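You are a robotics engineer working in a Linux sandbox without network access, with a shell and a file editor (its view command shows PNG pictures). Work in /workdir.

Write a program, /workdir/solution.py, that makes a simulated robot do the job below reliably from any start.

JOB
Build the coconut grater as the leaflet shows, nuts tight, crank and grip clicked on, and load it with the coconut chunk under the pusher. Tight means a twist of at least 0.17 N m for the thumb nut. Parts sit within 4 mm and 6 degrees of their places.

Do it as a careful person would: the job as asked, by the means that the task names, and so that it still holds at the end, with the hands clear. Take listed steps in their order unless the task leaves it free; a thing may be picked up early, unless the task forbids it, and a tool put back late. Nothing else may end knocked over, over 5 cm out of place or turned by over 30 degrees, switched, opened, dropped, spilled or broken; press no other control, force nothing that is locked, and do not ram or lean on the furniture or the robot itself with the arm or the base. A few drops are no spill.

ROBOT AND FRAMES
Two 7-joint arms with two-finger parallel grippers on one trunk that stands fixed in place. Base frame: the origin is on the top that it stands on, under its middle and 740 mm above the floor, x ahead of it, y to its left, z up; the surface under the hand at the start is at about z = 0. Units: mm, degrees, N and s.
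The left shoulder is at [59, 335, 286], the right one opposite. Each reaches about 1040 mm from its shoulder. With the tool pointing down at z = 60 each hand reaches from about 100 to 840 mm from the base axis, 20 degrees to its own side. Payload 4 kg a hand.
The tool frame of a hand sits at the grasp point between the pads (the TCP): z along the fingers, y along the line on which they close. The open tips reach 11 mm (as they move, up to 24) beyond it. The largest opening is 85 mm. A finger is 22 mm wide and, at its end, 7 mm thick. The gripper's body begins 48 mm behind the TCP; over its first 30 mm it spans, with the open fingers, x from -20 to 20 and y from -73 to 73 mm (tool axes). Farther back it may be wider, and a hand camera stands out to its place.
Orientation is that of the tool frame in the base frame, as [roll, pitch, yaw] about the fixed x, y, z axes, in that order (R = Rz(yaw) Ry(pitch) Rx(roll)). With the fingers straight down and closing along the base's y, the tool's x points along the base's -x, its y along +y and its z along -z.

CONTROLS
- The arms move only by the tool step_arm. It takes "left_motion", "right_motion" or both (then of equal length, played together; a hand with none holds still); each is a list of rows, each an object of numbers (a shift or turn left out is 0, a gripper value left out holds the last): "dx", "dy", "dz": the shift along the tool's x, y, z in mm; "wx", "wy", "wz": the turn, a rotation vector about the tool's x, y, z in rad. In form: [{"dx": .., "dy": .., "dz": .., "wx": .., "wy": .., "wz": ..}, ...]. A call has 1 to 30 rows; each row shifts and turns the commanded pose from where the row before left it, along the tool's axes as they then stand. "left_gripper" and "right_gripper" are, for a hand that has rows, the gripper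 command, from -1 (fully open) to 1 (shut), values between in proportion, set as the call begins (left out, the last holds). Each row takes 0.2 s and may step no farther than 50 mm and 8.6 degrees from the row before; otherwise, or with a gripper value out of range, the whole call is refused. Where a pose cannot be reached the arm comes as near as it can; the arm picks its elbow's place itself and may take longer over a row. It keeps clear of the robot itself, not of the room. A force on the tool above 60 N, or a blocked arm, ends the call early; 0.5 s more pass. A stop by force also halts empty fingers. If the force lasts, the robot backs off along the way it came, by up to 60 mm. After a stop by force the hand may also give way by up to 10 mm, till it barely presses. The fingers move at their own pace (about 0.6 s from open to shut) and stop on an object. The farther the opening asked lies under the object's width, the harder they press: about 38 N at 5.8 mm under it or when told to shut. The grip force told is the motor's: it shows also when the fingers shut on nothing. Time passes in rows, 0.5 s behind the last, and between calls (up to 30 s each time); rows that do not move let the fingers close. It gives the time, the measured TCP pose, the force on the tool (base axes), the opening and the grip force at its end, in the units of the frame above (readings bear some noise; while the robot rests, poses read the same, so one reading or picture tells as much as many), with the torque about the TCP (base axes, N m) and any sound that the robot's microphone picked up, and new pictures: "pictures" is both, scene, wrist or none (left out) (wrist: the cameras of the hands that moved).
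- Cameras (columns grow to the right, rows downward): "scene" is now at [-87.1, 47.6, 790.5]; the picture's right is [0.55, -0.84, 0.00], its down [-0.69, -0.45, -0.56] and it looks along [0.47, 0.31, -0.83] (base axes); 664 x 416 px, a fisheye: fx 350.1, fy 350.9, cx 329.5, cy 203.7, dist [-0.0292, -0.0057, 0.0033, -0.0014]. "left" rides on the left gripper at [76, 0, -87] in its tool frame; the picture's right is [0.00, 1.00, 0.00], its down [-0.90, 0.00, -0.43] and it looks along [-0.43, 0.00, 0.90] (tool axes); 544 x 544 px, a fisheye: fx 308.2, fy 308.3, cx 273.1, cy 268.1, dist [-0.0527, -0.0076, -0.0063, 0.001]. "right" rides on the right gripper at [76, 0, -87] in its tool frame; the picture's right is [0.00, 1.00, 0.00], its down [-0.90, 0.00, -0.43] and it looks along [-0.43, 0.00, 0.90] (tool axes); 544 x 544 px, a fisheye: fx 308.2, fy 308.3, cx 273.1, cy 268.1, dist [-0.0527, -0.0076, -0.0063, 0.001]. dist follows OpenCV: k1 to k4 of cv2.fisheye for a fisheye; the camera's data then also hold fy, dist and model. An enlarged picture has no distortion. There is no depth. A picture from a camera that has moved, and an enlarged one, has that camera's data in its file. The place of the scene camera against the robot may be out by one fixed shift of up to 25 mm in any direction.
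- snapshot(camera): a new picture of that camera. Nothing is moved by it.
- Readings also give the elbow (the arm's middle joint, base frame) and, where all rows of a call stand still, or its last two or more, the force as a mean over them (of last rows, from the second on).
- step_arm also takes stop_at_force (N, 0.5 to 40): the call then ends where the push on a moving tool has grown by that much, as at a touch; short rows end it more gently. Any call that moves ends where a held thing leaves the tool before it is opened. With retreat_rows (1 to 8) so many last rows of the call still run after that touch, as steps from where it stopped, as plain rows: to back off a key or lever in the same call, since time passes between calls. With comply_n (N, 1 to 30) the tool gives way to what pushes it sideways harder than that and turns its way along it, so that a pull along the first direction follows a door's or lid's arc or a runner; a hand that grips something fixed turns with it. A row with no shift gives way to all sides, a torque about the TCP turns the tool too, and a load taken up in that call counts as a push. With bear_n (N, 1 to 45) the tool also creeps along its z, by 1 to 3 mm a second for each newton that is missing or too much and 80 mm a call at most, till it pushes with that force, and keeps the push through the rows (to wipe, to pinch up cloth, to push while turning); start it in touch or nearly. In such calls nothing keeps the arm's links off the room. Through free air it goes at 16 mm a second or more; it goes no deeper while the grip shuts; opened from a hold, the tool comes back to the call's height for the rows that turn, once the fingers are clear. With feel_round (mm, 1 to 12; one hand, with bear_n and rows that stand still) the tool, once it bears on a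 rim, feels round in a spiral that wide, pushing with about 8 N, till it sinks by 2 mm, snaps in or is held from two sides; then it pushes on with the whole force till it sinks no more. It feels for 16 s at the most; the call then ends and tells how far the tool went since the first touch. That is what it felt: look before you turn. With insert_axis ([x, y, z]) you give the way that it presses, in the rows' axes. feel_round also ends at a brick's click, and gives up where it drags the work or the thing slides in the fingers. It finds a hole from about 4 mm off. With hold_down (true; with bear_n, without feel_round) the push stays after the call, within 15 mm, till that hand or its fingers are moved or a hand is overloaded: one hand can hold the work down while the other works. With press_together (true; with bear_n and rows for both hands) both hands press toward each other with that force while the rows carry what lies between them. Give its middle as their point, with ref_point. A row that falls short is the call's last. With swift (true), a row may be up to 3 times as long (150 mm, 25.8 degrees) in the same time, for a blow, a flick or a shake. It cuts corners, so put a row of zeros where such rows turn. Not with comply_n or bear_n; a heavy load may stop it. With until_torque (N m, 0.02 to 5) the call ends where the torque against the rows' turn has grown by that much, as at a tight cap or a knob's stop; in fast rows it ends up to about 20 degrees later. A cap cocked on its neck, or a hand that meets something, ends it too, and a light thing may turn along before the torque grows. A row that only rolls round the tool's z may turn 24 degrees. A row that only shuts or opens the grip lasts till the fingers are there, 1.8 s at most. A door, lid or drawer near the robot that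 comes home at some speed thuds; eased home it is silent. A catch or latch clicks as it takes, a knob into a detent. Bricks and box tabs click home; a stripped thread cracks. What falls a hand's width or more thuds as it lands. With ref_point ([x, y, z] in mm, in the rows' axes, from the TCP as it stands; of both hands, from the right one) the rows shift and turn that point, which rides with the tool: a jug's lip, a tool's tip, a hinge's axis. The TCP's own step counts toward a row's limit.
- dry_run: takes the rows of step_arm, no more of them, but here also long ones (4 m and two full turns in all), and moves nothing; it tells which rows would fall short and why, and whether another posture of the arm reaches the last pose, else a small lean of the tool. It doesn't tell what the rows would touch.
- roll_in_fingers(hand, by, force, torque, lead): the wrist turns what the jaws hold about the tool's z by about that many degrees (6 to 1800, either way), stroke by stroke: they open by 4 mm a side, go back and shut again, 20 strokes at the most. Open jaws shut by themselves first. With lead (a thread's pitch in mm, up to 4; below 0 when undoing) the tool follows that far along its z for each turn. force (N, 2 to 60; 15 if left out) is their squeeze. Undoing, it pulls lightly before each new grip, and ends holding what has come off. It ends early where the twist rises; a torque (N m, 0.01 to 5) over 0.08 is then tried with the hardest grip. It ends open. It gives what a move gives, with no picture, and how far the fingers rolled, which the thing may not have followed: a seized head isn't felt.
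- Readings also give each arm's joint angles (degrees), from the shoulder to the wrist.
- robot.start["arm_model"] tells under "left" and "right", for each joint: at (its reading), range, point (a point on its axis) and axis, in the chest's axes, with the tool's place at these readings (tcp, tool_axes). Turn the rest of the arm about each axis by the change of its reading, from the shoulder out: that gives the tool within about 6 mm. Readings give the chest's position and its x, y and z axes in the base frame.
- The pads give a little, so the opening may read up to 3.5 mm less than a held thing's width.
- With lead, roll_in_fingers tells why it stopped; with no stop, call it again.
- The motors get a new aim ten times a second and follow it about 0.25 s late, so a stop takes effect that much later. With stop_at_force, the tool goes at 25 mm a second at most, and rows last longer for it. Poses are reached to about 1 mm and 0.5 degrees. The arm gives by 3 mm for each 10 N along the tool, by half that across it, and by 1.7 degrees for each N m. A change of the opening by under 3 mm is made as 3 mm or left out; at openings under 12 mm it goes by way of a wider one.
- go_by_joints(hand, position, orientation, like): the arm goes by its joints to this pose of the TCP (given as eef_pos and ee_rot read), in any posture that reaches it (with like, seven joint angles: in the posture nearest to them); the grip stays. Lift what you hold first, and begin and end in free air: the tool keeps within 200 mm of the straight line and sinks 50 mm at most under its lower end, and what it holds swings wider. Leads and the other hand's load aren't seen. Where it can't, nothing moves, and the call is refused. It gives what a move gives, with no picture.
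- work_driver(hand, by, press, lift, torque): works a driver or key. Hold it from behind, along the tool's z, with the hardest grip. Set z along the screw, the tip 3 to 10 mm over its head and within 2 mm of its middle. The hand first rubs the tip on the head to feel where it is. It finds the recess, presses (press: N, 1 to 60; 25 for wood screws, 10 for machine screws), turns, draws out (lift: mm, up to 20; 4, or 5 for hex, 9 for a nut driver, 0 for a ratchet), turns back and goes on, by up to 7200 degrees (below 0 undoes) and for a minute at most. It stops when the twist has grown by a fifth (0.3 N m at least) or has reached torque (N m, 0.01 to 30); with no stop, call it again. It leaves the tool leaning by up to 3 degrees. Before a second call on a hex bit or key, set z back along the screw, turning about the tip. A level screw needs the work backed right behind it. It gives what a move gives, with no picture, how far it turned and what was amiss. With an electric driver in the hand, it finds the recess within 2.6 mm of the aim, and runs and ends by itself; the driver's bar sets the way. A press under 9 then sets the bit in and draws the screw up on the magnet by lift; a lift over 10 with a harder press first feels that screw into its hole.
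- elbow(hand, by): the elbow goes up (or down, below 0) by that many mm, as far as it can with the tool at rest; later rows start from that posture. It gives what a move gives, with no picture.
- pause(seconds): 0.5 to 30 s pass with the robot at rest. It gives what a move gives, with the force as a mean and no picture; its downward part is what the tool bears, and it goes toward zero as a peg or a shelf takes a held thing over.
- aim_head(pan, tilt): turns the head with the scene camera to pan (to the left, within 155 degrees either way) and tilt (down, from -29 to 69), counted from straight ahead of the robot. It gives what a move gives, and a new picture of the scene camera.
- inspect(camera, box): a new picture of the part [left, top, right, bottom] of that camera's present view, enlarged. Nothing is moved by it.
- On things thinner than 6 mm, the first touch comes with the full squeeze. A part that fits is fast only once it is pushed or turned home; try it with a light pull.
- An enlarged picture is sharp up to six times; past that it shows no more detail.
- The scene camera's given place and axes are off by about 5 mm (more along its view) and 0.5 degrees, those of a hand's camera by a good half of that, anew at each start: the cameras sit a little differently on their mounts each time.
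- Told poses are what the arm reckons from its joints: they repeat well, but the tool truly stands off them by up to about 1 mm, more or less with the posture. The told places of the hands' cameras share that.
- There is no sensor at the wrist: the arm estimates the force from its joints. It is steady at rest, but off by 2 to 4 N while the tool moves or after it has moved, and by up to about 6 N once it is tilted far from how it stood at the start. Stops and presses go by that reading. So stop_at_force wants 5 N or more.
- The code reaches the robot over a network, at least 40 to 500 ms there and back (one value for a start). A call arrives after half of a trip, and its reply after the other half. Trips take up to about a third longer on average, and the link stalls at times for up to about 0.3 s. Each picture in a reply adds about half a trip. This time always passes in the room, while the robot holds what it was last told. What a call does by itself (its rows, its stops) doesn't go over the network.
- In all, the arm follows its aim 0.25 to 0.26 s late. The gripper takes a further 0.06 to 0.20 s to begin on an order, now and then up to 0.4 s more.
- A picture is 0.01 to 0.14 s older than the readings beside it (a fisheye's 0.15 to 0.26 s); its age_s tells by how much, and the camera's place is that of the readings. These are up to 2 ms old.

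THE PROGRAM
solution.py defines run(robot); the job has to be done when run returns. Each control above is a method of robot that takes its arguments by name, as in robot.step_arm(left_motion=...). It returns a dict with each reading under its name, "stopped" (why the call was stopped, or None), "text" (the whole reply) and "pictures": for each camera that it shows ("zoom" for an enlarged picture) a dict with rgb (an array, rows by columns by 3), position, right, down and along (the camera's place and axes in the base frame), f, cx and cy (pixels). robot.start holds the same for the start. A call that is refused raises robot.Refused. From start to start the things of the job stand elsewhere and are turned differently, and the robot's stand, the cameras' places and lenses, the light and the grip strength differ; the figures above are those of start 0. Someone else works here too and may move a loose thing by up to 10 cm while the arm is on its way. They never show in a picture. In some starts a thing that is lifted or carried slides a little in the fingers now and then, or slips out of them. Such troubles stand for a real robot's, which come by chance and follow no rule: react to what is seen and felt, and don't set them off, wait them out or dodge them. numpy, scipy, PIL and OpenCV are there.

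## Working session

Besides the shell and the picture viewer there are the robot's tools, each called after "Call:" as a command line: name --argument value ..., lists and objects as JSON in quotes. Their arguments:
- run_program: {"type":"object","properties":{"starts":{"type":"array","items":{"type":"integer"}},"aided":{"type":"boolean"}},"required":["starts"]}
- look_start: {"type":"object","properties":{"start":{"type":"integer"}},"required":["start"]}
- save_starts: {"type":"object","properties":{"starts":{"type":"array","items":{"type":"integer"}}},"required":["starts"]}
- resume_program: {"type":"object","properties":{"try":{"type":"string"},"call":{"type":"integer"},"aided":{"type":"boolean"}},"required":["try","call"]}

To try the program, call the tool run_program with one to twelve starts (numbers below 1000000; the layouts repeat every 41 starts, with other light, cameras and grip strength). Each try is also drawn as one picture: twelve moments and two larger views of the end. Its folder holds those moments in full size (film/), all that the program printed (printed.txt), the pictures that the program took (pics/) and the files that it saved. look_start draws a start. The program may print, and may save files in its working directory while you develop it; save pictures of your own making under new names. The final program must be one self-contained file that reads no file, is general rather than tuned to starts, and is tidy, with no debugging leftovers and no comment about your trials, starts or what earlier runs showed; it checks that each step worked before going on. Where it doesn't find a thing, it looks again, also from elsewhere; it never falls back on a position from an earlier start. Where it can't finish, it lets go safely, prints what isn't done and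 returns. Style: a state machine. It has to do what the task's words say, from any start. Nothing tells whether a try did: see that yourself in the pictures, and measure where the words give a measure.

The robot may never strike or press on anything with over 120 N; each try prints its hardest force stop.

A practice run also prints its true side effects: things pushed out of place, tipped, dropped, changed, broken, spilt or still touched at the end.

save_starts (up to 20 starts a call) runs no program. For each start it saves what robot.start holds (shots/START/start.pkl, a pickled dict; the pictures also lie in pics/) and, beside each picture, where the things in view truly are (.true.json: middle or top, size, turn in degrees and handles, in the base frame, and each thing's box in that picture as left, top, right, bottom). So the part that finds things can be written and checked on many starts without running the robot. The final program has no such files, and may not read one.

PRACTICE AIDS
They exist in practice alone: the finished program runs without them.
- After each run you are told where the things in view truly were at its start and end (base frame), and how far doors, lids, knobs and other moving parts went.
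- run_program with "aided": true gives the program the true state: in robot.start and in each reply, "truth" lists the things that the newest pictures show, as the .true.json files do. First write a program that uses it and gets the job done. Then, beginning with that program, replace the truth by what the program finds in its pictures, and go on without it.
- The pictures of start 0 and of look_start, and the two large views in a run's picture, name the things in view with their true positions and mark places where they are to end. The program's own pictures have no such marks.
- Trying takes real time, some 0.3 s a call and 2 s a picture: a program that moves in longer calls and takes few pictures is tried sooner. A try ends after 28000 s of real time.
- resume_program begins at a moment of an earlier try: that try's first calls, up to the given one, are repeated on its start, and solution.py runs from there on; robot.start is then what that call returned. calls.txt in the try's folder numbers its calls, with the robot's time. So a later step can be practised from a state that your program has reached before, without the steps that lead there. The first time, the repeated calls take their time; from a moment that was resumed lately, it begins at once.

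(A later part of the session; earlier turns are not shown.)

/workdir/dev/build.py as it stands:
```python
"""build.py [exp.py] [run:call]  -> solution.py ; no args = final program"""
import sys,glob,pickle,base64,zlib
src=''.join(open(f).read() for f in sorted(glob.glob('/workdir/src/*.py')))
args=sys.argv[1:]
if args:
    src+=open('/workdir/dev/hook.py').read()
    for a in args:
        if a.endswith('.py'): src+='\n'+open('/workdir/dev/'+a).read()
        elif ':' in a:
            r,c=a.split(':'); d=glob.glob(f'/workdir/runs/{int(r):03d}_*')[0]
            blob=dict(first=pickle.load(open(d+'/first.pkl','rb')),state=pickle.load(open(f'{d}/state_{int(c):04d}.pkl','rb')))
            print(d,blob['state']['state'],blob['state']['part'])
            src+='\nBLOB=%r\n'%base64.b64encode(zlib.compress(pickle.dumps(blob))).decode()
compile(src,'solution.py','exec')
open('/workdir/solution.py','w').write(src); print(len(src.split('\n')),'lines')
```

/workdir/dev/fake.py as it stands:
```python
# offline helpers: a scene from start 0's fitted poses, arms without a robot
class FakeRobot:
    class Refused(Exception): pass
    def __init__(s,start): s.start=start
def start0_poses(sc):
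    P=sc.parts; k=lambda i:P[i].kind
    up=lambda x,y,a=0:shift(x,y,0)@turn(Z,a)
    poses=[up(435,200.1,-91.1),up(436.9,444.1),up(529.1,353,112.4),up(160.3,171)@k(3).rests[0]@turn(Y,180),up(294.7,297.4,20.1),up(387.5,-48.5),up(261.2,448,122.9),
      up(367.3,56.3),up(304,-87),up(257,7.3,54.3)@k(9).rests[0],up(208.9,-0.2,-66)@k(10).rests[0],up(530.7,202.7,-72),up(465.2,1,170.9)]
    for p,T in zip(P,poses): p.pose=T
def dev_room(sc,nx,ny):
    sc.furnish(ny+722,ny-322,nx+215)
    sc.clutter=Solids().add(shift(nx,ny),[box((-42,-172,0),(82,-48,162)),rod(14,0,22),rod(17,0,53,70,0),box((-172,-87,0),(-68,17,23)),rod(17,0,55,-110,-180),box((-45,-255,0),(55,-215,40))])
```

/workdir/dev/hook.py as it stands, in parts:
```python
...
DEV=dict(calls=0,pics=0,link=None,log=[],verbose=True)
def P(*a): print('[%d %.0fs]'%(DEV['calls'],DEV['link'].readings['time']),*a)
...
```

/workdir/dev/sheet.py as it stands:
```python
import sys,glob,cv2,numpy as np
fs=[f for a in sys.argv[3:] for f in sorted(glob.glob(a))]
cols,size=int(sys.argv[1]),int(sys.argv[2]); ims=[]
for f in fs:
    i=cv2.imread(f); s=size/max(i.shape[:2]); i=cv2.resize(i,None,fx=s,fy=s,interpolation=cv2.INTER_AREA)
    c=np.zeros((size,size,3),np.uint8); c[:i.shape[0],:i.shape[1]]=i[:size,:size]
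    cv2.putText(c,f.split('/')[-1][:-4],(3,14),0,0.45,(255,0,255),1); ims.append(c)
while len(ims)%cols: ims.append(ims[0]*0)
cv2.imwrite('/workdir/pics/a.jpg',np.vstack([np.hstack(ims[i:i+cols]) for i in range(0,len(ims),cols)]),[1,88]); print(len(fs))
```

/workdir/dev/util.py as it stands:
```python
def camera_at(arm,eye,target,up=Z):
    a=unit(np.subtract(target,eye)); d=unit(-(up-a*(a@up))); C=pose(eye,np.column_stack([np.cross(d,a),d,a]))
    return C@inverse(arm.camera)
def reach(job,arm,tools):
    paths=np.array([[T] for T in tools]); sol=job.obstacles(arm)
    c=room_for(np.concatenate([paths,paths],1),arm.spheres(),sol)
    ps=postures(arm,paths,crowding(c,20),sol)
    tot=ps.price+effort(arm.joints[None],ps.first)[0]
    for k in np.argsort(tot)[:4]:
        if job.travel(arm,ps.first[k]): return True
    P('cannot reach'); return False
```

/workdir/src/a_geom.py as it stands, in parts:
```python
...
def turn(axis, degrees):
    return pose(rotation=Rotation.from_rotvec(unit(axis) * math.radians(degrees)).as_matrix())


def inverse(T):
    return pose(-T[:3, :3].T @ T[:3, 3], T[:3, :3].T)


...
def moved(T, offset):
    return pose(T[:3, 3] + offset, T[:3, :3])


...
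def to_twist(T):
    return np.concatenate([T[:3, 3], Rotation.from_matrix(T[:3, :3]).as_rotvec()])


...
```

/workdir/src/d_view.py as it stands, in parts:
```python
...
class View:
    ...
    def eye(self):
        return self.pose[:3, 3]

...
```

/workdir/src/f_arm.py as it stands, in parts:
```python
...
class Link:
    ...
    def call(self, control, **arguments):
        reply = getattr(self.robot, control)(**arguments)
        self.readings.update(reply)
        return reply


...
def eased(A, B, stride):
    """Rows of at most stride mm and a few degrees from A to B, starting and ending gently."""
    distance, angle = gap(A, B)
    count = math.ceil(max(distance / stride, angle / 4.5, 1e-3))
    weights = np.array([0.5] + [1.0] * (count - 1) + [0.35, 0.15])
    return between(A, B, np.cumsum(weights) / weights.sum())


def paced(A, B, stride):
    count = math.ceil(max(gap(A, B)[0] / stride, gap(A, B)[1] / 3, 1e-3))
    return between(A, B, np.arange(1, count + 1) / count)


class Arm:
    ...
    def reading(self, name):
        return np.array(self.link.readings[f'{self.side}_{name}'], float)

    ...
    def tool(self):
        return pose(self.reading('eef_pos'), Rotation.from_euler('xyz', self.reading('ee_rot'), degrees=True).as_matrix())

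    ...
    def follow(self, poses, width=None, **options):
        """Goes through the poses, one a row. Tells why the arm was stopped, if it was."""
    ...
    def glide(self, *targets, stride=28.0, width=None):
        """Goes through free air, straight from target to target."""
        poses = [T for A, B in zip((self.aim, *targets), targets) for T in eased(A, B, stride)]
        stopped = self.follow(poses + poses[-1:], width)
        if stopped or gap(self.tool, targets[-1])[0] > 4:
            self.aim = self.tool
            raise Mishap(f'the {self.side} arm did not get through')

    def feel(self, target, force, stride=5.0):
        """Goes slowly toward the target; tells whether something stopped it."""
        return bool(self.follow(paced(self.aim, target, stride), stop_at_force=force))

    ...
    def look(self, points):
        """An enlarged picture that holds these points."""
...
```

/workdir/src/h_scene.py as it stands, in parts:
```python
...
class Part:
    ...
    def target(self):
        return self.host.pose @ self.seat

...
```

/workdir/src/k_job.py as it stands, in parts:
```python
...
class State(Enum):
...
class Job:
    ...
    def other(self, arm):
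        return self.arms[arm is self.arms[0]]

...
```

Call:
resume_program --try "runs/013_start0" --call 130 --aided true

```text
start 0: the program ran to its end; ended at 425 s after 90 calls; force stops 0; side effects: grater nut1 is still touched; picture: runs/015_start0/film.png
truly, at the start (base frame, mm): green grater base middle [435.0, 199.0, 23.0], turned -91.0 degrees; white catch bowl middle [437.0, 444.0, 21.0], turned -155.0 degrees; square post middle [529.0, 353.0, 51.0], turned 112.0 degrees; lock pin middle [160.0, 156.0, 9.0], turned 180.0 degrees; drum cradle middle [295.0, 297.0, 35.0], turned 20.0 degrees; grater drum middle [388.0, -48.0, 46.0], turned 17.0 degrees; feed hood middle [261.0, 448.0, 39.0], turned 123.0 degrees; coconut chunk middle [531.0, 202.0, 12.0], turned -72.0 degrees; wooden pusher middle [465.0, 2.0, 35.0], turned 171.0 degrees; thumb nut middle [304.0, -87.0, 12.0], turned -47.0 degrees; thumb nut middle [367.0, 57.0, 12.0], turned -145.0 degrees; grater crank middle [289.0, 26.0, 11.0], turned 54.0 degrees; crank grip middle [188.0, -9.0, 11.0], turned 24.0 degrees; brass top nut middle [380.0, -170.0, 11.0], turned -90.0 degrees; rusty cone middle [450.0, -170.0, 26.0], turned -90.0 degrees; scrap tin middle [260.0, -205.0, 11.0], turned -90.0 degrees
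truly, at the end (base frame, mm): green grater base middle [435.0, 199.0, 23.0], turned -91.0 degrees; white catch bowl middle [436.0, 233.0, 37.0], turned -6.0 degrees; square post middle [434.0, 159.0, 67.0], turned 87.0 degrees; lock pin middle [425.0, 159.0, 32.0], turned -91.0 degrees; drum cradle middle [434.0, 159.0, 136.0], turned -95.0 degrees; grater drum middle [433.0, 146.0, 151.0], turned -178.0 degrees; feed hood middle [434.0, 158.0, 190.0], turned -95.0 degrees; coconut chunk middle [531.0, 202.0, 12.0], turned -72.0 degrees; wooden pusher middle [465.0, 2.0, 35.0], turned 171.0 degrees; thumb nut middle [304.0, -87.0, 12.0], turned -47.0 degrees; thumb nut middle [378.0, 163.0, 171.0], turned 170.0 degrees; grater crank middle [289.0, 26.0, 11.0], turned 54.0 degrees; crank grip middle [188.0, -9.0, 11.0], turned 24.0 degrees; coconut grater leaflet middle [673.0, 203.0, 133.0], turned -90.0 degrees; brass top nut middle [380.0, -170.0, 11.0], turned -90.0 degrees; rusty cone middle [450.0, -170.0, 26.0], turned -90.0 degrees
.8 -0.1  1.8] tq -0.11 -0.05 a 29.8
[180 355s] 22 None w 24.8 17.4 [-2.2 -0.1 -0.6] tq -0.1 -0.16 a 29.8
[182 358s] 23 None w 24.4 16.9 [-1.5  0.5  0.4] tq -0.05 -0.14 a 30.0
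[184 360s] s24 h 4.9 a -30.4 [0.3 1.6 1.1] [-0.3  0.1 -0.2] 30.8 {'green grater base': ([435.0, 199.0, 23.0], -91.0, 0), 'feed hood': ([435.0, 158.0, 190.0], -93.0, 0), 'thumb nut': ([379.0, 163.0, 173.0], -146.0, 0)}
[185 362s] 24 None w 24.4 17.6 [-2.3  0.7 -0.8] tq -0.2 -0.1 a 30.0
[187 366s] 25 None w 24.8 17.1 [-1.1  1.8  0.2] tq -0.11 -0.11 a 29.8
[189 370s] 26 None w 23.9 16.7 [-0.1  2.3 -0.3] tq -0.22 -0.13 a 30.0
[191 373s] 27 None w 24.8 18.1 [-0.4  2.1  1.1] tq -0.22 -0.06 a 29.8
[193 377s] 28 None w 24.8 18.1 [-2.1  3.2  0.8] tq -0.14 -0.16 a 29.9
[195 381s] 29 None w 23.9 18.3 [-2.7  1.8  0.3] tq -0.19 -0.1 a 30.0
[197 383s] s30 h 5.1 a -30.3 [-1.7  1.   1. ] [-0.2 -0.1 -0.2] 31.3 {'green grater base': ([435.0, 199.0, 23.0], -91.0, 0), 'feed hood': ([435.0, 159.0, 190.0], -94.0, 0), 'thumb nut': ([379.0, 164.0, 172.0], -139.0, 0)}
[198 385s] 30 None w 24.8 17.8 [-0.5  1.4  1.2] tq -0.17 -0.11 a 29.9
[200 388s] 31 None w 24.8 18.0 [-1.3 -0.2 -1.5] tq -0.19 -0.13 a 29.9
[202 392s] 32 None w 23.9 18.2 [-2.8  2.5  0.9] tq -0.18 -0.15 a 29.9
[204 396s] 33 None w 24.8 17.3 [-1.6  1.7 -1.1] tq -0.16 -0.09 a 29.7
[206 400s] 34 None w 24.8 17.3 [-3.9  1.9  0.6] tq -0.15 -0.07 a 30.0
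[208 404s] 35 None w 23.9 17.4 [-1.1  2.3 -1.2] tq -0.22 -0.12 a 29.9
[210 406s] s36 h 5.2 a -30.5 [-3.6  2.3  0.8] [-0.4 -0.4 -0.1] 31.3 {'green grater base': ([435.0, 199.0, 23.0], -91.0, 0), 'feed hood': ([435.0, 158.0, 190.0], -94.0, 0), 'thumb nut': ([379.0, 163.0, 171.0], -138.0, 0)}
[211 408s] 36 None w 23.9 18.6 [-0.2  3.1 -0.9] tq -0.11 -0.04 a 29.8
[213 412s] 37 None w 24.8 20.2 [0.7 1.2 1.8] tq -0.12 -0.09 a 29.7
[215 416s] 38 None w 24.8 20.5 [-0.2  1.9  1. ] tq -0.15 -0.05 a 29.8
[217 421s] 39 None w 24.8 21.9 [0.3 1.1 0.5] tq -0.17 -0.1 a 29.7
[219 424s]   step left 4 {'until_torque': 0.26, 'left_gripper': 0.49} pos [379.5, 162.9, 195.9] F [-1.1, 2.0, -0.7] w 24.4 19.3 ['stopped in row 4 (left hand): the torque grew by the amount asked; the commanded pose is now the measured one']
[219 424s] 40 STOP w 24.4 19.3 [-1.1  2.  -0.7] tq -0.16 -0.18 a 12.1
[220 424s] end h 4.2 a 12.1 [-1.1  2.  -0.7] [-0.3  0.  -0.2] 24.4 {'green grater base': ([435.0, 199.0, 23.0], -91.0, 0), 'feed hood': ([434.0, 158.0, 190.0], -95.0, 1), 'thumb nut': ([378.0, 163.0, 171.0], 170.0, 1)}
[220 424s] end; cpu 1 s
```

```bash
cd /workdir; head -34 runs/015_start0/printed.txt | cut -c1-220; python3 dev/sheet.py 4 380 'runs/015_start0/S*.jpg'
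```

```text
[132 266s] s0 h 4.4 a -30.6 [0.1 0.5 2.1] [-0.2  0.3 -0.2] 30.8 {'green grater base': ([435.0, 199.0, 23.0], -91.0, 0), 'feed hood': ([435.0, 158.0, 190.0], -93.0, 0), 'thumb nut': ([379.0, 161.0, 177.0], -175.0, 0)}
[133 268s] 0 None w 24.8 16.6 [-1.7  1.2 -1.6] tq -0.23 -0.15 a 29.9
[135 272s] 1 None w 24.4 17.5 [-2.6  0.7  0.6] tq -0.13 -0.09 a 29.9
[137 276s] 2 None w 23.9 17.6 [-1.7  1.1  0.7] tq -0.15 -0.05 a 29.9
[139 279s] 3 None w 24.8 17.4 [-2.1  0.7  1. ] tq -0.19 -0.19 a 30.0
[141 284s] 4 None w 24.4 18.3 [-2.   1.2 -0.8] tq -0.08 -0.16 a 29.9
[143 288s] 5 None w 23.9 17.3 [-1.6 -0.4  0.5] tq -0.17 -0.24 a 29.9
[145 290s] s6 h 5.4 a -30.5 [-0.9  2.3 -0.5] [-0.4 -0.2 -0.2] 31.3 {'green grater base': ([435.0, 199.0, 23.0], -91.0, 0), 'feed hood': ([435.0, 159.0, 190.0], -94.0, 0), 'thumb nut': ([379.0, 163.0, 176.0], -173.0, 0)}
[146 292s] 6 None w 24.8 18.0 [-1.2  1.4  0.7] tq -0.23 -0.12 a 30.0
[148 296s] 7 None w 24.4 18.3 [-0.3  2.2 -0.9] tq -0.2 -0.25 a 29.8
[150 300s] 8 None w 23.9 18.5 [-0.7  1.1  0.7] tq -0.24 -0.2 a 30.0
[152 304s] 9 None w 24.8 17.7 [-2.4  0.6  0.1] tq -0.12 -0.09 a 29.8
[154 308s] 10 None w 23.7 17.3 [-1.4  2.8 -0.8] tq -0.12 -0.22 a 29.9
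[156 312s] 11 None w 24.8 17.3 [-2.3  1.3  1.9] tq -0.17 -0.07 a 30.1
[158 314s] s12 h 4.5 a -30.4 [-0.3  1.2  1.1] [-0.3  0.1 -0.1] 30.8 {'green grater base': ([435.0, 199.0, 23.0], -91.0, 0), 'feed hood': ([434.0, 158.0, 190.0], -94.0, 0), 'thumb nut': ([379.0, 163.0, 175.0], -165.0, 0)}
[159 316s] 12 None w 24.8 16.9 [-1.8  2.2  1.2] tq -0.13 -0.13 a 29.9
[161 320s] 13 None w 23.7 17.4 [-0.9  0.   0.6] tq -0.22 -0.13 a 29.9
[163 324s] 14 None w 24.8 17.1 [-2.8  2.9  0.6] tq -0.09 -0.2 a 30.1
[165 328s] 15 None w 24.8 18.0 [-1.1  1.7 -0.9] tq -0.07 -0.04 a 29.7
[167 332s] 16 None w 23.9 16.9 [-0.6  2.9  0. ] tq -0.11 -0.12 a 29.9
[169 336s] 17 None w 24.8 18.2 [-1.9  0.2  0.8] tq -0.18 -0.2 a 30.0
[171 338s] s18 h 5.4 a -30.4 [-1.3  1.4  0.3] [-0.3 -0.  -0.2] 31.3 {'green grater base': ([435.0, 199.0, 23.0], -91.0, 0), 'feed hood': ([435.0, 159.0, 190.0], -93.0, 0), 'thumb nut': ([379.0, 163.0, 174.0], -161.0, 0)}
[172 340s] 18 None w 23.9 17.9 [-0.8  0.8  1.1] tq -0.16 -0.16 a 29.8
[174 344s] 19 None w 24.8 18.1 [-2.7 -0.3  0.1] tq -0.14 -0.13 a 29.9
[176 348s] 20 None w 24.8 18.0 [-1.6  0.6  0. ] tq -0.11 -0.24 a 29.7
[178 351s] 21 None w 23.9 18.5 [-1.8 -0.1  1.8] tq -0.11 -0.05 a 29.8
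[180 355s] 22 None w 24.8 17.4 [-2.2 -0.1 -0.6] tq -0.1 -0.16 a 29.8
[182 358s] 23 None w 24.4 16.9 [-1.5  0.5  0.4] tq -0.05 -0.14 a 30.0
[184 360s] s24 h 4.9 a -30.4 [0.3 1.6 1.1] [-0.3  0.1 -0.2] 30.8 {'green grater base': ([435.0, 199.0, 23.0], -91.0, 0), 'feed hood': ([435.0, 158.0, 190.0], -93.0, 0), 'thumb nut': ([379.0, 163.0, 173.0], -146.0, 0)}
[185 362s] 24 None w 24.4 17.6 [-2.3  0.7 -0.8] tq -0.2 -0.1 a 30.0
[187 366s] 25 None w 24.8 17.1 [-1.1  1.8  0.2] tq -0.11 -0.11 a 29.8
[189 370s] 26 None w 23.9 16.7 [-0.1  2.3 -0.3] tq -0.22 -0.13 a 30.0
[191 373s] 27 None w 24.8 18.1 [-0.4  2.1  1.1] tq -0.22 -0.06 a 29.8
[193 377s] 28 None w 24.8 18.1 [-2.1  3.2  0.8] tq -0.14 -0.16 a 29.9
8
```

View /workdir/pics/a.jpg

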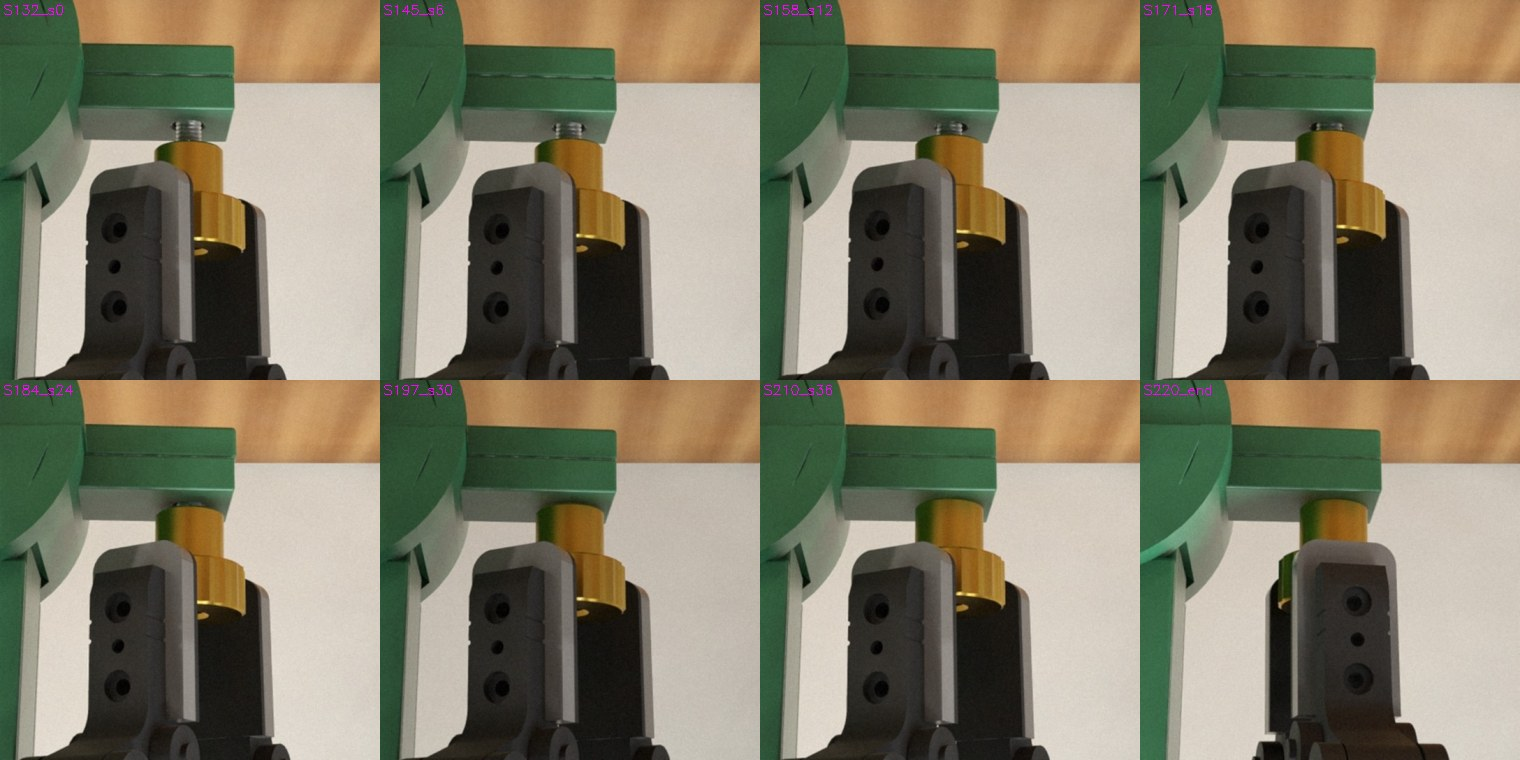

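```bash
cd /workdir; cat > dev/e6.py <<'E'
def tr(job,*names):
    return [(t['name'][-4:],t.get('centre'),t.get('yaw')) for t in job.link.readings.get('truth',[]) if any(n in t['name'] for n in names)]
class DevJob(Job):
    def resumed(self,st):
        DEV['verbose']=False
        part,arm=self.part,self.arm; eye=self.other(arm); arm.aim=arm.tool; eye.aim=eye.tool
        home=arm.tool@turn(Z,-12.1)
        c=part.target[:3,3]+(0,0,12)
        def side(name):
            v=eye.look(c+np.array([(-42,0,-42),(42,0,30)])); 
            P(name,'a %.1f'%np.degrees(to_twist(inverse(home)@arm.tool)[5]),arm.force,'tq %.2f'%arm.reading('wrist_torque')[2],arm.width,tr(self,'thumb','hood','base'))
        at=lambda a:home@turn(Z,a)
        for k in range(2):
            arm.follow([arm.aim]+paced(arm.aim,at(-30),5),31); arm.follow([arm.aim]*6); side('open')
            arm.follow([arm.aim]*6,0); side('shut')
            for a in range(-26,31,4):
                arm.follow([at(a)]*6)
                if a%8==6: side(a)
                else: P(a,'tq %.2f'%arm.reading('wrist_torque')[2])
        print(self.link.readings['text'])
        return State.DONE
E
python3 dev/build.py fake.py util.py e6.py 15:220
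```

```text
/workdir/runs/015_start0 FINISH 7
1544 lines
```

Call:
resume_program --try "runs/015_start0" --call 220 --aided true

```text
start 0: the program ran to its end; ended at 499 s after 56 calls; force stops 0; side effects: grater nut1 is still touched; picture: runs/016_start0/film.png
truly, at the start (base frame, mm): green grater base middle [435.0, 199.0, 23.0], turned -91.0 degrees; white catch bowl middle [437.0, 444.0, 21.0], turned -155.0 degrees; square post middle [529.0, 353.0, 51.0], turned 112.0 degrees; lock pin middle [160.0, 156.0, 9.0], turned 180.0 degrees; drum cradle middle [295.0, 297.0, 35.0], turned 20.0 degrees; grater drum middle [388.0, -48.0, 46.0], turned 17.0 degrees; feed hood middle [261.0, 448.0, 39.0], turned 123.0 degrees; coconut chunk middle [531.0, 202.0, 12.0], turned -72.0 degrees; wooden pusher middle [465.0, 2.0, 35.0], turned 171.0 degrees; thumb nut middle [304.0, -87.0, 12.0], turned -47.0 degrees; thumb nut middle [367.0, 57.0, 12.0], turned -145.0 degrees; grater crank middle [289.0, 26.0, 11.0], turned 54.0 degrees; crank grip middle [188.0, -9.0, 11.0], turned 24.0 degrees; brass top nut middle [380.0, -170.0, 11.0], turned -90.0 degrees; rusty cone middle [450.0, -170.0, 26.0], turned -90.0 degrees; scrap tin middle [260.0, -205.0, 11.0], turned -90.0 degrees
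truly, at the end (base frame, mm): green grater base middle [435.0, 199.0, 23.0], turned -91.0 degrees; white catch bowl middle [436.0, 233.0, 37.0], turned -6.0 degrees; square post middle [434.0, 159.0, 67.0], turned 87.0 degrees; lock pin middle [425.0, 159.0, 32.0], turned -91.0 degrees; drum cradle middle [434.0, 158.0, 136.0], turned -97.0 degrees; grater drum middle [433.0, 145.0, 151.0], turned -175.0 degrees; feed hood middle [434.0, 156.0, 190.0], turned -96.0 degrees; coconut chunk middle [531.0, 202.0, 12.0], turned -72.0 degrees; wooden pusher middle [465.0, 2.0, 35.0], turned 171.0 degrees; thumb nut middle [304.0, -87.0, 12.0], turned -47.0 degrees; thumb nut middle [379.0, 164.0, 171.0], turned 148.0 degrees; grater crank middle [289.0, 26.0, 11.0], turned 54.0 degrees; crank grip middle [188.0, -9.0, 11.0], turned 24.0 degrees; coconut grater leaflet middle [673.0, 203.0, 133.0], turned -90.0 degrees; brass top nut middle [380.0, -170.0, 11.0], turned -90.0 degrees; rusty cone middle [450.0, -170.0, 26.0], turned -90.0 degrees
ase', [435.0, 199.0, 23.0], -91.0), ('hood', [434.0, 156.0, 190.0], -97.0), (' nut', [304.0, -87.0, 12.0], -47.0), (' nut', [378.0, 164.0, 171.0], 151.0)]
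[251 468s] open a -29.9 [-1.8  1.8  2.5] tq -0.22 31.3 [('base', [435.0, 199.0, 23.0], -91.0), ('hood', [434.0, 159.0, 190.0], -96.0), (' nut', [304.0, -87.0, 12.0], -47.0), (' nut', [379.0, 165.0, 171.0], 152.0)]
[253 470s] shut a -30.0 [-2.8  2.4  2.8] tq -0.21 24.8 [('base', [435.0, 199.0, 23.0], -91.0), ('hood', [435.0, 157.0, 190.0], -95.0), (' nut', [304.0, -87.0, 12.0], -47.0), (' nut', [379.0, 163.0, 171.0], 153.0)]
[255 472s] -26 a -26.6 [-3.4  3.2  2.6] tq -0.01 24.8 [('base', [435.0, 199.0, 23.0], -91.0), ('hood', [435.0, 156.0, 190.0], -96.0), (' nut', [304.0, -87.0, 12.0], -47.0), (' nut', [379.0, 163.0, 171.0], 151.0)]
[256 474s] -22 tq 0.01
[258 476s] -18 a -18.0 [-1.2  3.8  1.3] tq -0.05 24.8 [('base', [435.0, 199.0, 23.0], -91.0), ('hood', [434.0, 156.0, 190.0], -96.0), (' nut', [304.0, -87.0, 12.0], -47.0), (' nut', [379.0, 163.0, 171.0], 151.0)]
[259 478s] -14 tq -0.18
[261 480s] -10 a -10.6 [-2.4  3.7  1.5] tq -0.10 23.9 [('base', [435.0, 199.0, 23.0], -91.0), ('hood', [434.0, 157.0, 190.0], -96.0), (' nut', [304.0, -87.0, 12.0], -47.0), (' nut', [378.0, 163.0, 171.0], 151.0)]
[262 482s] -6 tq 0.14
[264 483s] -2 a -2.7 [-1.2  4.8  0.3] tq 0.31 24.4 [('base', [435.0, 199.0, 23.0], -91.0), ('hood', [434.0, 155.0, 190.0], -96.0), (' nut', [304.0, -87.0, 12.0], -47.0), (' nut', [378.0, 163.0, 171.0], 150.0)]
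[265 485s] 2 tq 0.14
[267 487s] 6 a 5.4 [-1.5  5.8  1.3] tq 0.08 24.8 [('base', [435.0, 199.0, 23.0], -91.0), ('hood', [434.0, 156.0, 190.0], -96.0), (' nut', [304.0, -87.0, 12.0], -47.0), (' nut', [379.0, 163.0, 171.0], 149.0)]
[268 489s] 10 tq 0.04
[270 491s] 14 a 13.7 [-0.1  3.9 -0.6] tq -0.04 24.8 [('base', [435.0, 199.0, 23.0], -91.0), ('hood', [434.0, 156.0, 190.0], -96.0), (' nut', [304.0, -87.0, 12.0], -47.0), (' nut', [379.0, 164.0, 171.0], 148.0)]
[271 493s] 18 tq -0.12
[273 495s] 22 a 21.6 [-2.4  3.2  0.7] tq -0.16 24.4 [('base', [435.0, 199.0, 23.0], -91.0), ('hood', [434.0, 156.0, 190.0], -96.0), (' nut', [304.0, -87.0, 12.0], -47.0), (' nut', [379.0, 163.0, 171.0], 149.0)]
[274 497s] 26 tq -0.06
[276 498s] 30 a 29.6 [-2.6  4.6  0.4] tq 0.05 23.7 [('base', [435.0, 199.0, 23.0], -91.0), ('hood', [434.0, 156.0, 190.0], -96.0), (' nut', [304.0, -87.0, 12.0], -47.0), (' nut', [379.0, 164.0, 171.0], 148.0)]
4.06 times; it has an f, cx and cy of its own
[276 498s] end; cpu 1 s
```

```bash
cd /workdir; cut -c1-200 runs/016_start0/printed.txt | head -22
```

```text
[223 430s] open a -29.9 [0.3 0.8 0.5] tq -0.09 31.5 [('base', [435.0, 199.0, 23.0], -91.0), ('hood', [434.0, 159.0, 190.0], -95.0), (' nut', [304.0, -87.0, 12.0], -47.0), (' nut', [379.0, 164.0, 171.0
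[225 433s] shut a -29.9 [-0.6  0.8  0.8] tq -0.08 23.7 [('base', [435.0, 199.0, 23.0], -91.0), ('hood', [435.0, 158.0, 190.0], -93.0), (' nut', [304.0, -87.0, 12.0], -47.0), (' nut', [379.0, 162.0, 17
[227 435s] -26 a -26.4 [-1.7  2.5  2.1] tq -0.06 23.7 [('base', [435.0, 199.0, 23.0], -91.0), ('hood', [435.0, 156.0, 190.0], -96.0), (' nut', [304.0, -87.0, 12.0], -47.0), (' nut', [379.0, 163.0, 171
[228 437s] -22 tq 0.01
[230 439s] -18 a -18.5 [-2.   2.9  1.3] tq 0.05 23.9 [('base', [435.0, 199.0, 23.0], -91.0), ('hood', [435.0, 156.0, 190.0], -96.0), (' nut', [304.0, -87.0, 12.0], -47.0), (' nut', [379.0, 164.0, 171.
[231 440s] -14 tq 0.10
[233 442s] -10 a -10.6 [-2.7  4.4  2.7] tq 0.07 23.9 [('base', [435.0, 199.0, 23.0], -91.0), ('hood', [435.0, 156.0, 190.0], -96.0), (' nut', [304.0, -87.0, 12.0], -47.0), (' nut', [379.0, 163.0, 171.
[234 444s] -6 tq 0.14
[236 446s] -2 a -2.7 [-2.6  4.9  0.6] tq 0.14 24.4 [('base', [435.0, 199.0, 23.0], -91.0), ('hood', [435.0, 156.0, 190.0], -96.0), (' nut', [304.0, -87.0, 12.0], -47.0), (' nut', [379.0, 163.0, 171.0]
[237 448s] 2 tq 0.07
[239 450s] 6 a 5.5 [-1.8  4.1  1.6] tq 0.01 24.8 [('base', [435.0, 199.0, 23.0], -91.0), ('hood', [434.0, 156.0, 190.0], -96.0), (' nut', [304.0, -87.0, 12.0], -47.0), (' nut', [379.0, 163.0, 171.0], 
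[240 452s] 10 tq -0.05
[242 454s] 14 a 13.7 [-2.6  2.8  0.2] tq -0.12 24.8 [('base', [435.0, 199.0, 23.0], -91.0), ('hood', [434.0, 156.0, 190.0], -96.0), (' nut', [304.0, -87.0, 12.0], -47.0), (' nut', [378.0, 163.0, 171.0
[243 456s] 18 tq -0.14
[245 457s] 22 a 21.7 [-1.5  2.4  0.4] tq -0.08 23.9 [('base', [435.0, 199.0, 23.0], -91.0), ('hood', [434.0, 158.0, 190.0], -94.0), (' nut', [304.0, -87.0, 12.0], -47.0), (' nut', [378.0, 163.0, 171.0
[246 459s] 26 tq -0.06
[248 461s] 30 a 29.2 [-2.8  4.1  0.4] tq 0.21 23.9 [('base', [435.0, 199.0, 23.0], -91.0), ('hood', [434.0, 156.0, 190.0], -97.0), (' nut', [304.0, -87.0, 12.0], -47.0), (' nut', [378.0, 164.0, 171.0]
[251 468s] open a -29.9 [-1.8  1.8  2.5] tq -0.22 31.3 [('base', [435.0, 199.0, 23.0], -91.0), ('hood', [434.0, 159.0, 190.0], -96.0), (' nut', [304.0, -87.0, 12.0], -47.0), (' nut', [379.0, 165.0, 17
[253 470s] shut a -30.0 [-2.8  2.4  2.8] tq -0.21 24.8 [('base', [435.0, 199.0, 23.0], -91.0), ('hood', [435.0, 157.0, 190.0], -95.0), (' nut', [304.0, -87.0, 12.0], -47.0), (' nut', [379.0, 163.0, 17
[255 472s] -26 a -26.6 [-3.4  3.2  2.6] tq -0.01 24.8 [('base', [435.0, 199.0, 23.0], -91.0), ('hood', [435.0, 156.0, 190.0], -96.0), (' nut', [304.0, -87.0, 12.0], -47.0), (' nut', [379.0, 163.0, 171
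[256 474s] -22 tq 0.01
[258 476s] -18 a -18.0 [-1.2  3.8  1.3] tq -0.05 24.8 [('base', [435.0, 199.0, 23.0], -91.0), ('hood', [434.0, 156.0, 190.0], -96.0), (' nut', [304.0, -87.0, 12.0], -47.0), (' nut', [379.0, 163.0, 171
```

```bash
cd /workdir
cat > dev/e7.py <<'E'
def tr(job,*names):
    return [(t['name'][-4:],t.get('centre'),t.get('yaw'),t.get('tilt')) for t in job.link.readings.get('truth',[]) if any(n in t['name'] for n in names) and t['centre'][2]>50]
class DevJob(Job):
    def resumed(self,st):
        DEV['verbose']=False
        part,arm=self.part,self.arm; eye=self.other(arm)
        home=part.target@self.plan.turned@inverse(self.held)
        c=part.target[:3,3]+(0,0,12)
        def side(name):
            v=eye.look(c+np.array([(-42,0,-42),(42,0,30)])); 
            P(name,'h %.1f'%(arm.tool[2,3]-home[2,3]),arm.force,tr(self,'thumb','hood'))
        for off in((4,0),(0,-4),(2.5,0),(0,-2.5),(-2.5,0),(0,2.5),(0,0)):
            at=lambda a,h:moved(home@turn(Z,a),(*off,h))
            arm.glide(at(-28,15)); side(('over',off))
            arm.feel(at(-28,2),7,2.5); side('   felt')
            arm.follow(paced(arm.aim,at(-28,15),3),stop_at_force=8)
        side('end')
        return State.DONE
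E
python3 dev/build.py fake.py util.py e7.py 13:124
```

```text
/workdir/runs/013_start0 INSERT 7
1541 lines
```

Call:
resume_program --try "runs/013_start0" --call 124 --aided true

```text
start 0: the program ran to its end; ended at 290 s after 36 calls; force stops 0; side effects: grater nut1 is still touched; picture: runs/017_start0/film.png
truly, at the start (base frame, mm): green grater base middle [435.0, 199.0, 23.0], turned -91.0 degrees; white catch bowl middle [437.0, 444.0, 21.0], turned -155.0 degrees; square post middle [529.0, 353.0, 51.0], turned 112.0 degrees; lock pin middle [160.0, 156.0, 9.0], turned 180.0 degrees; drum cradle middle [295.0, 297.0, 35.0], turned 20.0 degrees; grater drum middle [388.0, -48.0, 46.0], turned 17.0 degrees; feed hood middle [261.0, 448.0, 39.0], turned 123.0 degrees; coconut chunk middle [531.0, 202.0, 12.0], turned -72.0 degrees; wooden pusher middle [465.0, 2.0, 35.0], turned 171.0 degrees; thumb nut middle [304.0, -87.0, 12.0], turned -47.0 degrees; thumb nut middle [367.0, 57.0, 12.0], turned -145.0 degrees; grater crank middle [289.0, 26.0, 11.0], turned 54.0 degrees; crank grip middle [188.0, -9.0, 11.0], turned 24.0 degrees; brass top nut middle [380.0, -170.0, 11.0], turned -90.0 degrees; rusty cone middle [450.0, -170.0, 26.0], turned -90.0 degrees; scrap tin middle [260.0, -205.0, 11.0], turned -90.0 degrees
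truly, at the end (base frame, mm): green grater base middle [435.0, 199.0, 23.0], turned -91.0 degrees; white catch bowl middle [436.0, 233.0, 37.0], turned -6.0 degrees; square post middle [435.0, 160.0, 67.0], turned 88.0 degrees; lock pin middle [425.0, 159.0, 32.0], turned -92.0 degrees; drum cradle middle [434.0, 160.0, 136.0], turned -92.0 degrees; grater drum middle [434.0, 148.0, 151.0], turned 179.0 degrees; feed hood middle [435.0, 160.0, 190.0], turned -92.0 degrees; coconut chunk middle [531.0, 202.0, 12.0], turned -72.0 degrees; wooden pusher middle [465.0, 2.0, 35.0], turned 171.0 degrees; thumb nut middle [304.0, -87.0, 12.0], turned -47.0 degrees; thumb nut middle [379.0, 162.0, 186.0], turned -118.0 degrees; grater crank middle [289.0, 26.0, 11.0], turned 54.0 degrees; crank grip middle [188.0, -9.0, 11.0], turned 24.0 degrees; coconut grater leaflet middle [673.0, 203.0, 133.0], turned -90.0 degrees; brass top nut middle [380.0, -170.0, 11.0], turned -90.0 degrees; rusty cone middle [450.0, -170.0, 26.0], turned -90.0 degrees
 pose now lies on the row's line, as far along as the tool got"]
[138 269s]    felt h 9.8 [-1.   0.7  3.4] [('hood', [430.0, 159.0, 191.0], -91.0, 4), (' nut', [381.0, 162.0, 180.0], -118.0, 1)]
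[141 272s] ('over', (0, -2.5)) h 15.0 [-0.3  1.1  2.1] [('hood', [436.0, 159.0, 190.0], -91.0, 0), (' nut', [379.0, 160.0, 185.0], -119.0, 1)]
[142 274s]   step left 6 {'stop_at_force': 7} pos [378.1, 159.6, 198.2] F [-0.8, 1.3, 1.9] w 23.7 37.3 ["stopped in row 6 (left hand): the force on the tool changed by as much as was asked; the commanded pose now lies on the row's line, as far along as the tool got"]
[143 274s]    felt h 6.3 [-0.8  1.3  1.9] [('hood', [435.0, 159.0, 190.0], -90.0, 1), (' nut', [379.0, 159.0, 177.0], -119.0, 1)]
[146 276s] ('over', (-2.5, 0)) h 15.3 [0.  2.5 1.4] [('hood', [435.0, 159.0, 190.0], -90.0, 0), (' nut', [377.0, 162.0, 186.0], -119.0, 1)]
[147 279s]   step left 6 {'stop_at_force': 7} pos [376.8, 161.9, 197.5] F [0.1, 1.6, 1.3] w 23.7 37.2 ["stopped in row 6 (left hand): the force on the tool changed by as much as was asked; the commanded pose now lies on the row's line, as far along as the tool got"]
[148 279s]    felt h 5.6 [0.1 1.6 1.3] [('hood', [434.0, 159.0, 190.0], -92.0, 1), (' nut', [377.0, 161.0, 176.0], -118.0, 1)]
[151 282s] ('over', (0, 2.5)) h 15.0 [-1.1  3.2  0.3] [('hood', [435.0, 159.0, 190.0], -93.0, 0), (' nut', [379.0, 165.0, 186.0], -118.0, 0)]
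[152 284s]   step left 6 {'stop_at_force': 7} pos [378.3, 165.2, 201.2] F [-1.0, 1.0, 0.9] w 23.7 37.7 ["stopped in row 5 (left hand): the force on the tool changed by as much as was asked; the commanded pose now lies on the row's line, as far along as the tool got"]
[153 284s]    felt h 9.3 [-1.   1.   0.9] [('hood', [430.0, 160.0, 191.0], -92.0, 4), (' nut', [379.0, 165.0, 180.0], -118.0, 0)]
[156 286s] ('over', (0, 0)) h 14.8 [-0.6  1.4 -0.5] [('hood', [436.0, 160.0, 190.0], -92.0, 0), (' nut', [379.0, 162.0, 185.0], -118.0, 0)]
[157 288s]   step left 6 {'stop_at_force': 7} pos [378.5, 162.0, 197.9] F [-2.5, -1.0, 1.1] w 23.7 37.6 ["stopped in row 6 (left hand): the force on the tool changed by as much as was asked; the commanded pose now lies on the row's line, as far along as the tool got"]
[158 288s]    felt h 6.0 [-2.5 -1.   1.1] [('hood', [435.0, 160.0, 190.0], -92.0, 0), (' nut', [379.0, 162.0, 177.0], -118.0, 0)]
[160 289s] end h 15.8 [-1.2  0.2 -0.1] [('hood', [435.0, 160.0, 190.0], -92.0, 0), (' nut', [379.0, 162.0, 186.0], -118.0, 1)]
[160 289s] end; cpu 0 s
```

```bash
cd /workdir; grep -v "  step" runs/017_start0/printed.txt | cut -c1-200 | head -22
```

```text
[126 258s] ('over', (4, 0)) h 14.7 [-1.3  1.2  0.2] [('hood', [435.0, 159.0, 190.0], -92.0, 0), (' nut', [383.0, 161.0, 185.0], -119.0, 1)]
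[128 260s]    felt h 9.5 [-1.9  1.6  2.1] [('hood', [429.0, 159.0, 191.0], -91.0, 5), (' nut', [383.0, 160.0, 180.0], -119.0, 1)]
[131 263s] ('over', (0, -4)) h 14.7 [-0.8  2.   0.6] [('hood', [436.0, 159.0, 190.0], -91.0, 0), (' nut', [380.0, 159.0, 185.0], -119.0, 1)]
[133 265s]    felt h 9.1 [-1.7  1.7  2. ] [('hood', [428.0, 159.0, 191.0], -91.0, 5), (' nut', [380.0, 158.0, 179.0], -119.0, 1)]
[136 267s] ('over', (2.5, 0)) h 15.0 [-0.9  0.9  1.5] [('hood', [436.0, 159.0, 190.0], -91.0, 0), (' nut', [381.0, 162.0, 185.0], -118.0, 1)]
[138 269s]    felt h 9.8 [-1.   0.7  3.4] [('hood', [430.0, 159.0, 191.0], -91.0, 4), (' nut', [381.0, 162.0, 180.0], -118.0, 1)]
[141 272s] ('over', (0, -2.5)) h 15.0 [-0.3  1.1  2.1] [('hood', [436.0, 159.0, 190.0], -91.0, 0), (' nut', [379.0, 160.0, 185.0], -119.0, 1)]
[143 274s]    felt h 6.3 [-0.8  1.3  1.9] [('hood', [435.0, 159.0, 190.0], -90.0, 1), (' nut', [379.0, 159.0, 177.0], -119.0, 1)]
[146 276s] ('over', (-2.5, 0)) h 15.3 [0.  2.5 1.4] [('hood', [435.0, 159.0, 190.0], -90.0, 0), (' nut', [377.0, 162.0, 186.0], -119.0, 1)]
[148 279s]    felt h 5.6 [0.1 1.6 1.3] [('hood', [434.0, 159.0, 190.0], -92.0, 1), (' nut', [377.0, 161.0, 176.0], -118.0, 1)]
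[151 282s] ('over', (0, 2.5)) h 15.0 [-1.1  3.2  0.3] [('hood', [435.0, 159.0, 190.0], -93.0, 0), (' nut', [379.0, 165.0, 186.0], -118.0, 0)]
[153 284s]    felt h 9.3 [-1.   1.   0.9] [('hood', [430.0, 160.0, 191.0], -92.0, 4), (' nut', [379.0, 165.0, 180.0], -118.0, 0)]
[156 286s] ('over', (0, 0)) h 14.8 [-0.6  1.4 -0.5] [('hood', [436.0, 160.0, 190.0], -92.0, 0), (' nut', [379.0, 162.0, 185.0], -118.0, 0)]
[158 288s]    felt h 6.0 [-2.5 -1.   1.1] [('hood', [435.0, 160.0, 190.0], -92.0, 0), (' nut', [379.0, 162.0, 177.0], -118.0, 0)]
[160 289s] end h 15.8 [-1.2  0.2 -0.1] [('hood', [435.0, 160.0, 190.0], -92.0, 0), (' nut', [379.0, 162.0, 186.0], -118.0, 1)]
[160 289s] end; cpu 0 s
```

```bash
cd /workdir
sed -n 210,221p runs/015_start0/calls.txt | cut -c1-150
cat > dev/e6.py <<'E'
def tr(job,*names):
    return [(t['name'][-4:],t.get('centre'),t.get('yaw')) for t in job.link.readings.get('truth',[]) if any(n in t['name'] for n in names) and t['centre'][2]>20]
class DevJob(Job):
    def resumed(self,st):
        DEV['verbose']=False
        part,arm=self.part,self.arm; eye=self.other(arm); arm.aim=arm.tool; eye.aim=eye.tool
        home=arm.tool@turn(Z,30.3)
        c=part.target[:3,3]+(0,0,12)
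        def side(name):
            v=eye.look(c+np.array([(-42,0,-42),(42,0,30)])); 
            P(name,'a %.1f'%np.degrees(to_twist(inverse(home)@arm.tool)[5]),arm.force,'tq %.2f'%arm.reading('wrist_torque')[2],arm.width,tr(self,'thumb','hood','base'))
        at=lambda a:home@turn(Z,a)
        side('start')
        for k in range(6):
            r=self.link.call('roll_in_fingers',hand=arm.side,by=58,torque=0.26,lead=1,force=15); arm.aim=arm.tool
            if k==0: print([k for k in r.keys()])
            side(k)
            arm.follow(eased(arm.aim,at(-29),5))
        return State.DONE
E
python3 dev/build.py fake.py util.py e6.py 15:220
```

```text
210 405.9 s inspect
211 408.3 s step_arm
212 410.1 s step_arm
213 412.1 s step_arm
214 413.9 s step_arm
215 416.2 s step_arm
216 418.2 s step_arm
217 420.8 s step_arm
218 422.6 s step_arm
219 424.4 s step_arm
220 424.6 s inspect
/workdir/runs/015_start0 FINISH 7
1542 lines
```

Call:
resume_program --try "runs/015_start0" --call 214 --aided true

```text
start 0: the program ran to its end; ended at 499 s after 19 calls; force stops 0; side effects: none; picture: runs/018_start0/film.png
truly, at the start (base frame, mm): green grater base middle [435.0, 199.0, 23.0], turned -91.0 degrees; white catch bowl middle [437.0, 444.0, 21.0], turned -155.0 degrees; square post middle [529.0, 353.0, 51.0], turned 112.0 degrees; lock pin middle [160.0, 156.0, 9.0], turned 180.0 degrees; drum cradle middle [295.0, 297.0, 35.0], turned 20.0 degrees; grater drum middle [388.0, -48.0, 46.0], turned 17.0 degrees; feed hood middle [261.0, 448.0, 39.0], turned 123.0 degrees; coconut chunk middle [531.0, 202.0, 12.0], turned -72.0 degrees; wooden pusher middle [465.0, 2.0, 35.0], turned 171.0 degrees; thumb nut middle [304.0, -87.0, 12.0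], turned -47.0 degrees; thumb nut middle [367.0, 57.0, 12.0], turned -145.0 degrees; grater crank middle [289.0, 26.0, 11.0], turned 54.0 degrees; crank grip middle [188.0, -9.0, 11.0], turned 24.0 degrees; brass top nut middle [380.0, -170.0, 11.0], turned -90.0 degrees; rusty cone middle [450.0, -170.0, 26.0], turned -90.0 degrees; scrap tin middle [260.0, -205.0, 11.0], turned -90.0 degrees
truly, at the end (base frame, mm): green grater base middle [435.0, 199.0, 23.0], turned -91.0 degrees; white catch bowl middle [436.0, 233.0, 37.0], turned -6.0 degrees; square post middle [434.0, 160.0, 67.0], turned 87.0 degrees; lock pin middle [425.0, 159.0, 32.0], turned -91.0 degrees; drum cradle middle [434.0, 160.0, 136.0], turned -95.0 degrees; grater drum middle [433.0, 147.0, 151.0], turned 174.0 degrees; feed hood middle [434.0, 159.0, 190.0], turned -95.0 degrees; coconut chunk middle [531.0, 202.0, 12.0], turned -72.0 degrees; wooden pusher middle [465.0, 2.0, 35.0], turned 171.0 degrees; thumb nut middle [304.0, -87.0, 12.0], turned -47.0 degrees; thumb nut middle [378.0, 165.0, 171.0], turned 154.0 degrees; grater crank middle [289.0, 26.0, 11.0], turned 54.0 degrees; crank grip middle [188.0, -9.0, 11.0], turned 24.0 degrees; coconut grater leaflet middle [673.0, 203.0, 133.0], turned -90.0 degrees; brass top nut middle [380.0, -170.0, 11.0], turned -90.0 degrees; rusty cone middle [450.0, -170.0, 26.0], turned -90.0 degrees
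tion', 'chest axes', 'head pan, tilt', 'fingers rolled', 'strokes', 'truth', 'pictures']
[223 426s] 0 a -18.0 [-0.6  1.9 -2. ] tq -0.13 37.3 [('base', [435.0, 199.0, 23.0], -91.0), ('hood', [434.0, 159.0, 190.0], -94.0), (' nut', [378.0, 164.0, 171.0], 162.0)]
[225 440s]    roll_in_fingers {'hand': 'left', 'by': 58, 'torque': 0.26, 'lead': 1, 'force': 15} pos [378.2, 163.2, 196.7] [-179.8, -0.3, 9.9] F [1.7, 2.2, -1.4] w 37.3 ['fingers rolled: 11.0', 'strokes: 2', 'stopped: the twist at the wrist rose to the torque asked for']
[226 440s] 1 a -11.8 [ 1.7  2.2 -1.4] tq -0.13 37.3 [('base', [435.0, 199.0, 23.0], -91.0), ('hood', [434.0, 159.0, 190.0], -94.0), (' nut', [378.0, 164.0, 171.0], 157.0)]
[228 454s]    roll_in_fingers {'hand': 'left', 'by': 58, 'torque': 0.26, 'lead': 1, 'force': 15} pos [378.2, 164.0, 196.8] [-180.0, -0.5, 5.8] F [-0.5, 1.0, 1.2] w 37.3 ['fingers rolled: 11.0', 'strokes: 2', 'stopped: the twist at the wrist rose to the torque asked for']
[229 454s] 2 a -7.7 [-0.5  1.   1.2] tq -0.26 37.3 [('base', [435.0, 199.0, 23.0], -91.0), ('hood', [434.0, 159.0, 190.0], -96.0), (' nut', [379.0, 165.0, 171.0], 154.0)]
[231 468s]    roll_in_fingers {'hand': 'left', 'by': 58, 'torque': 0.26, 'lead': 1, 'force': 15} pos [377.9, 163.9, 197.0] [180.0, -0.5, 5.1] F [-0.9, 0.6, 1.6] w 37.5 ['fingers rolled: 11.0', 'strokes: 2', 'stopped: the twist at the wrist rose to the torque asked for']
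[232 468s] 3 a -7.0 [-0.9  0.6  1.6] tq -0.23 37.5 [('base', [435.0, 199.0, 23.0], -91.0), ('hood', [434.0, 159.0, 190.0], -94.0), (' nut', [378.0, 164.0, 171.0], 156.0)]
[234 483s]    roll_in_fingers {'hand': 'left', 'by': 58, 'torque': 0.26, 'lead': 1, 'force': 15} pos [378.6, 164.0, 196.8] [-179.8, -0.6, 4.9] F [-2.0, 2.1, 0.0] w 37.3 ['fingers rolled: 11.0', 'strokes: 2', 'stopped: the twist at the wrist rose to the torque asked for']
[235 483s] 4 a -6.8 [-2.   2.1  0. ] tq -0.13 37.3 [('base', [435.0, 199.0, 23.0], -91.0), ('hood', [434.0, 159.0, 190.0], -94.0), (' nut', [378.0, 164.0, 171.0], 155.0)]
[237 497s]    roll_in_fingers {'hand': 'left', 'by': 58, 'torque': 0.26, 'lead': 1, 'force': 15} pos [378.6, 164.5, 197.0] [-179.8, -0.6, 4.3] F [-1.5, 2.2, 0.8] w 37.3 ['fingers rolled: 11.0', 'strokes: 2', 'stopped: the twist at the wrist rose to the torque asked for']
[238 497s] 5 a -6.2 [-1.5  2.2  0.8] tq -0.15 37.3 [('base', [435.0, 199.0, 23.0], -91.0), ('hood', [434.0, 159.0, 190.0], -95.0), (' nut', [378.0, 165.0, 171.0], 154.0)]
[239 499s] end; cpu 0 s
```

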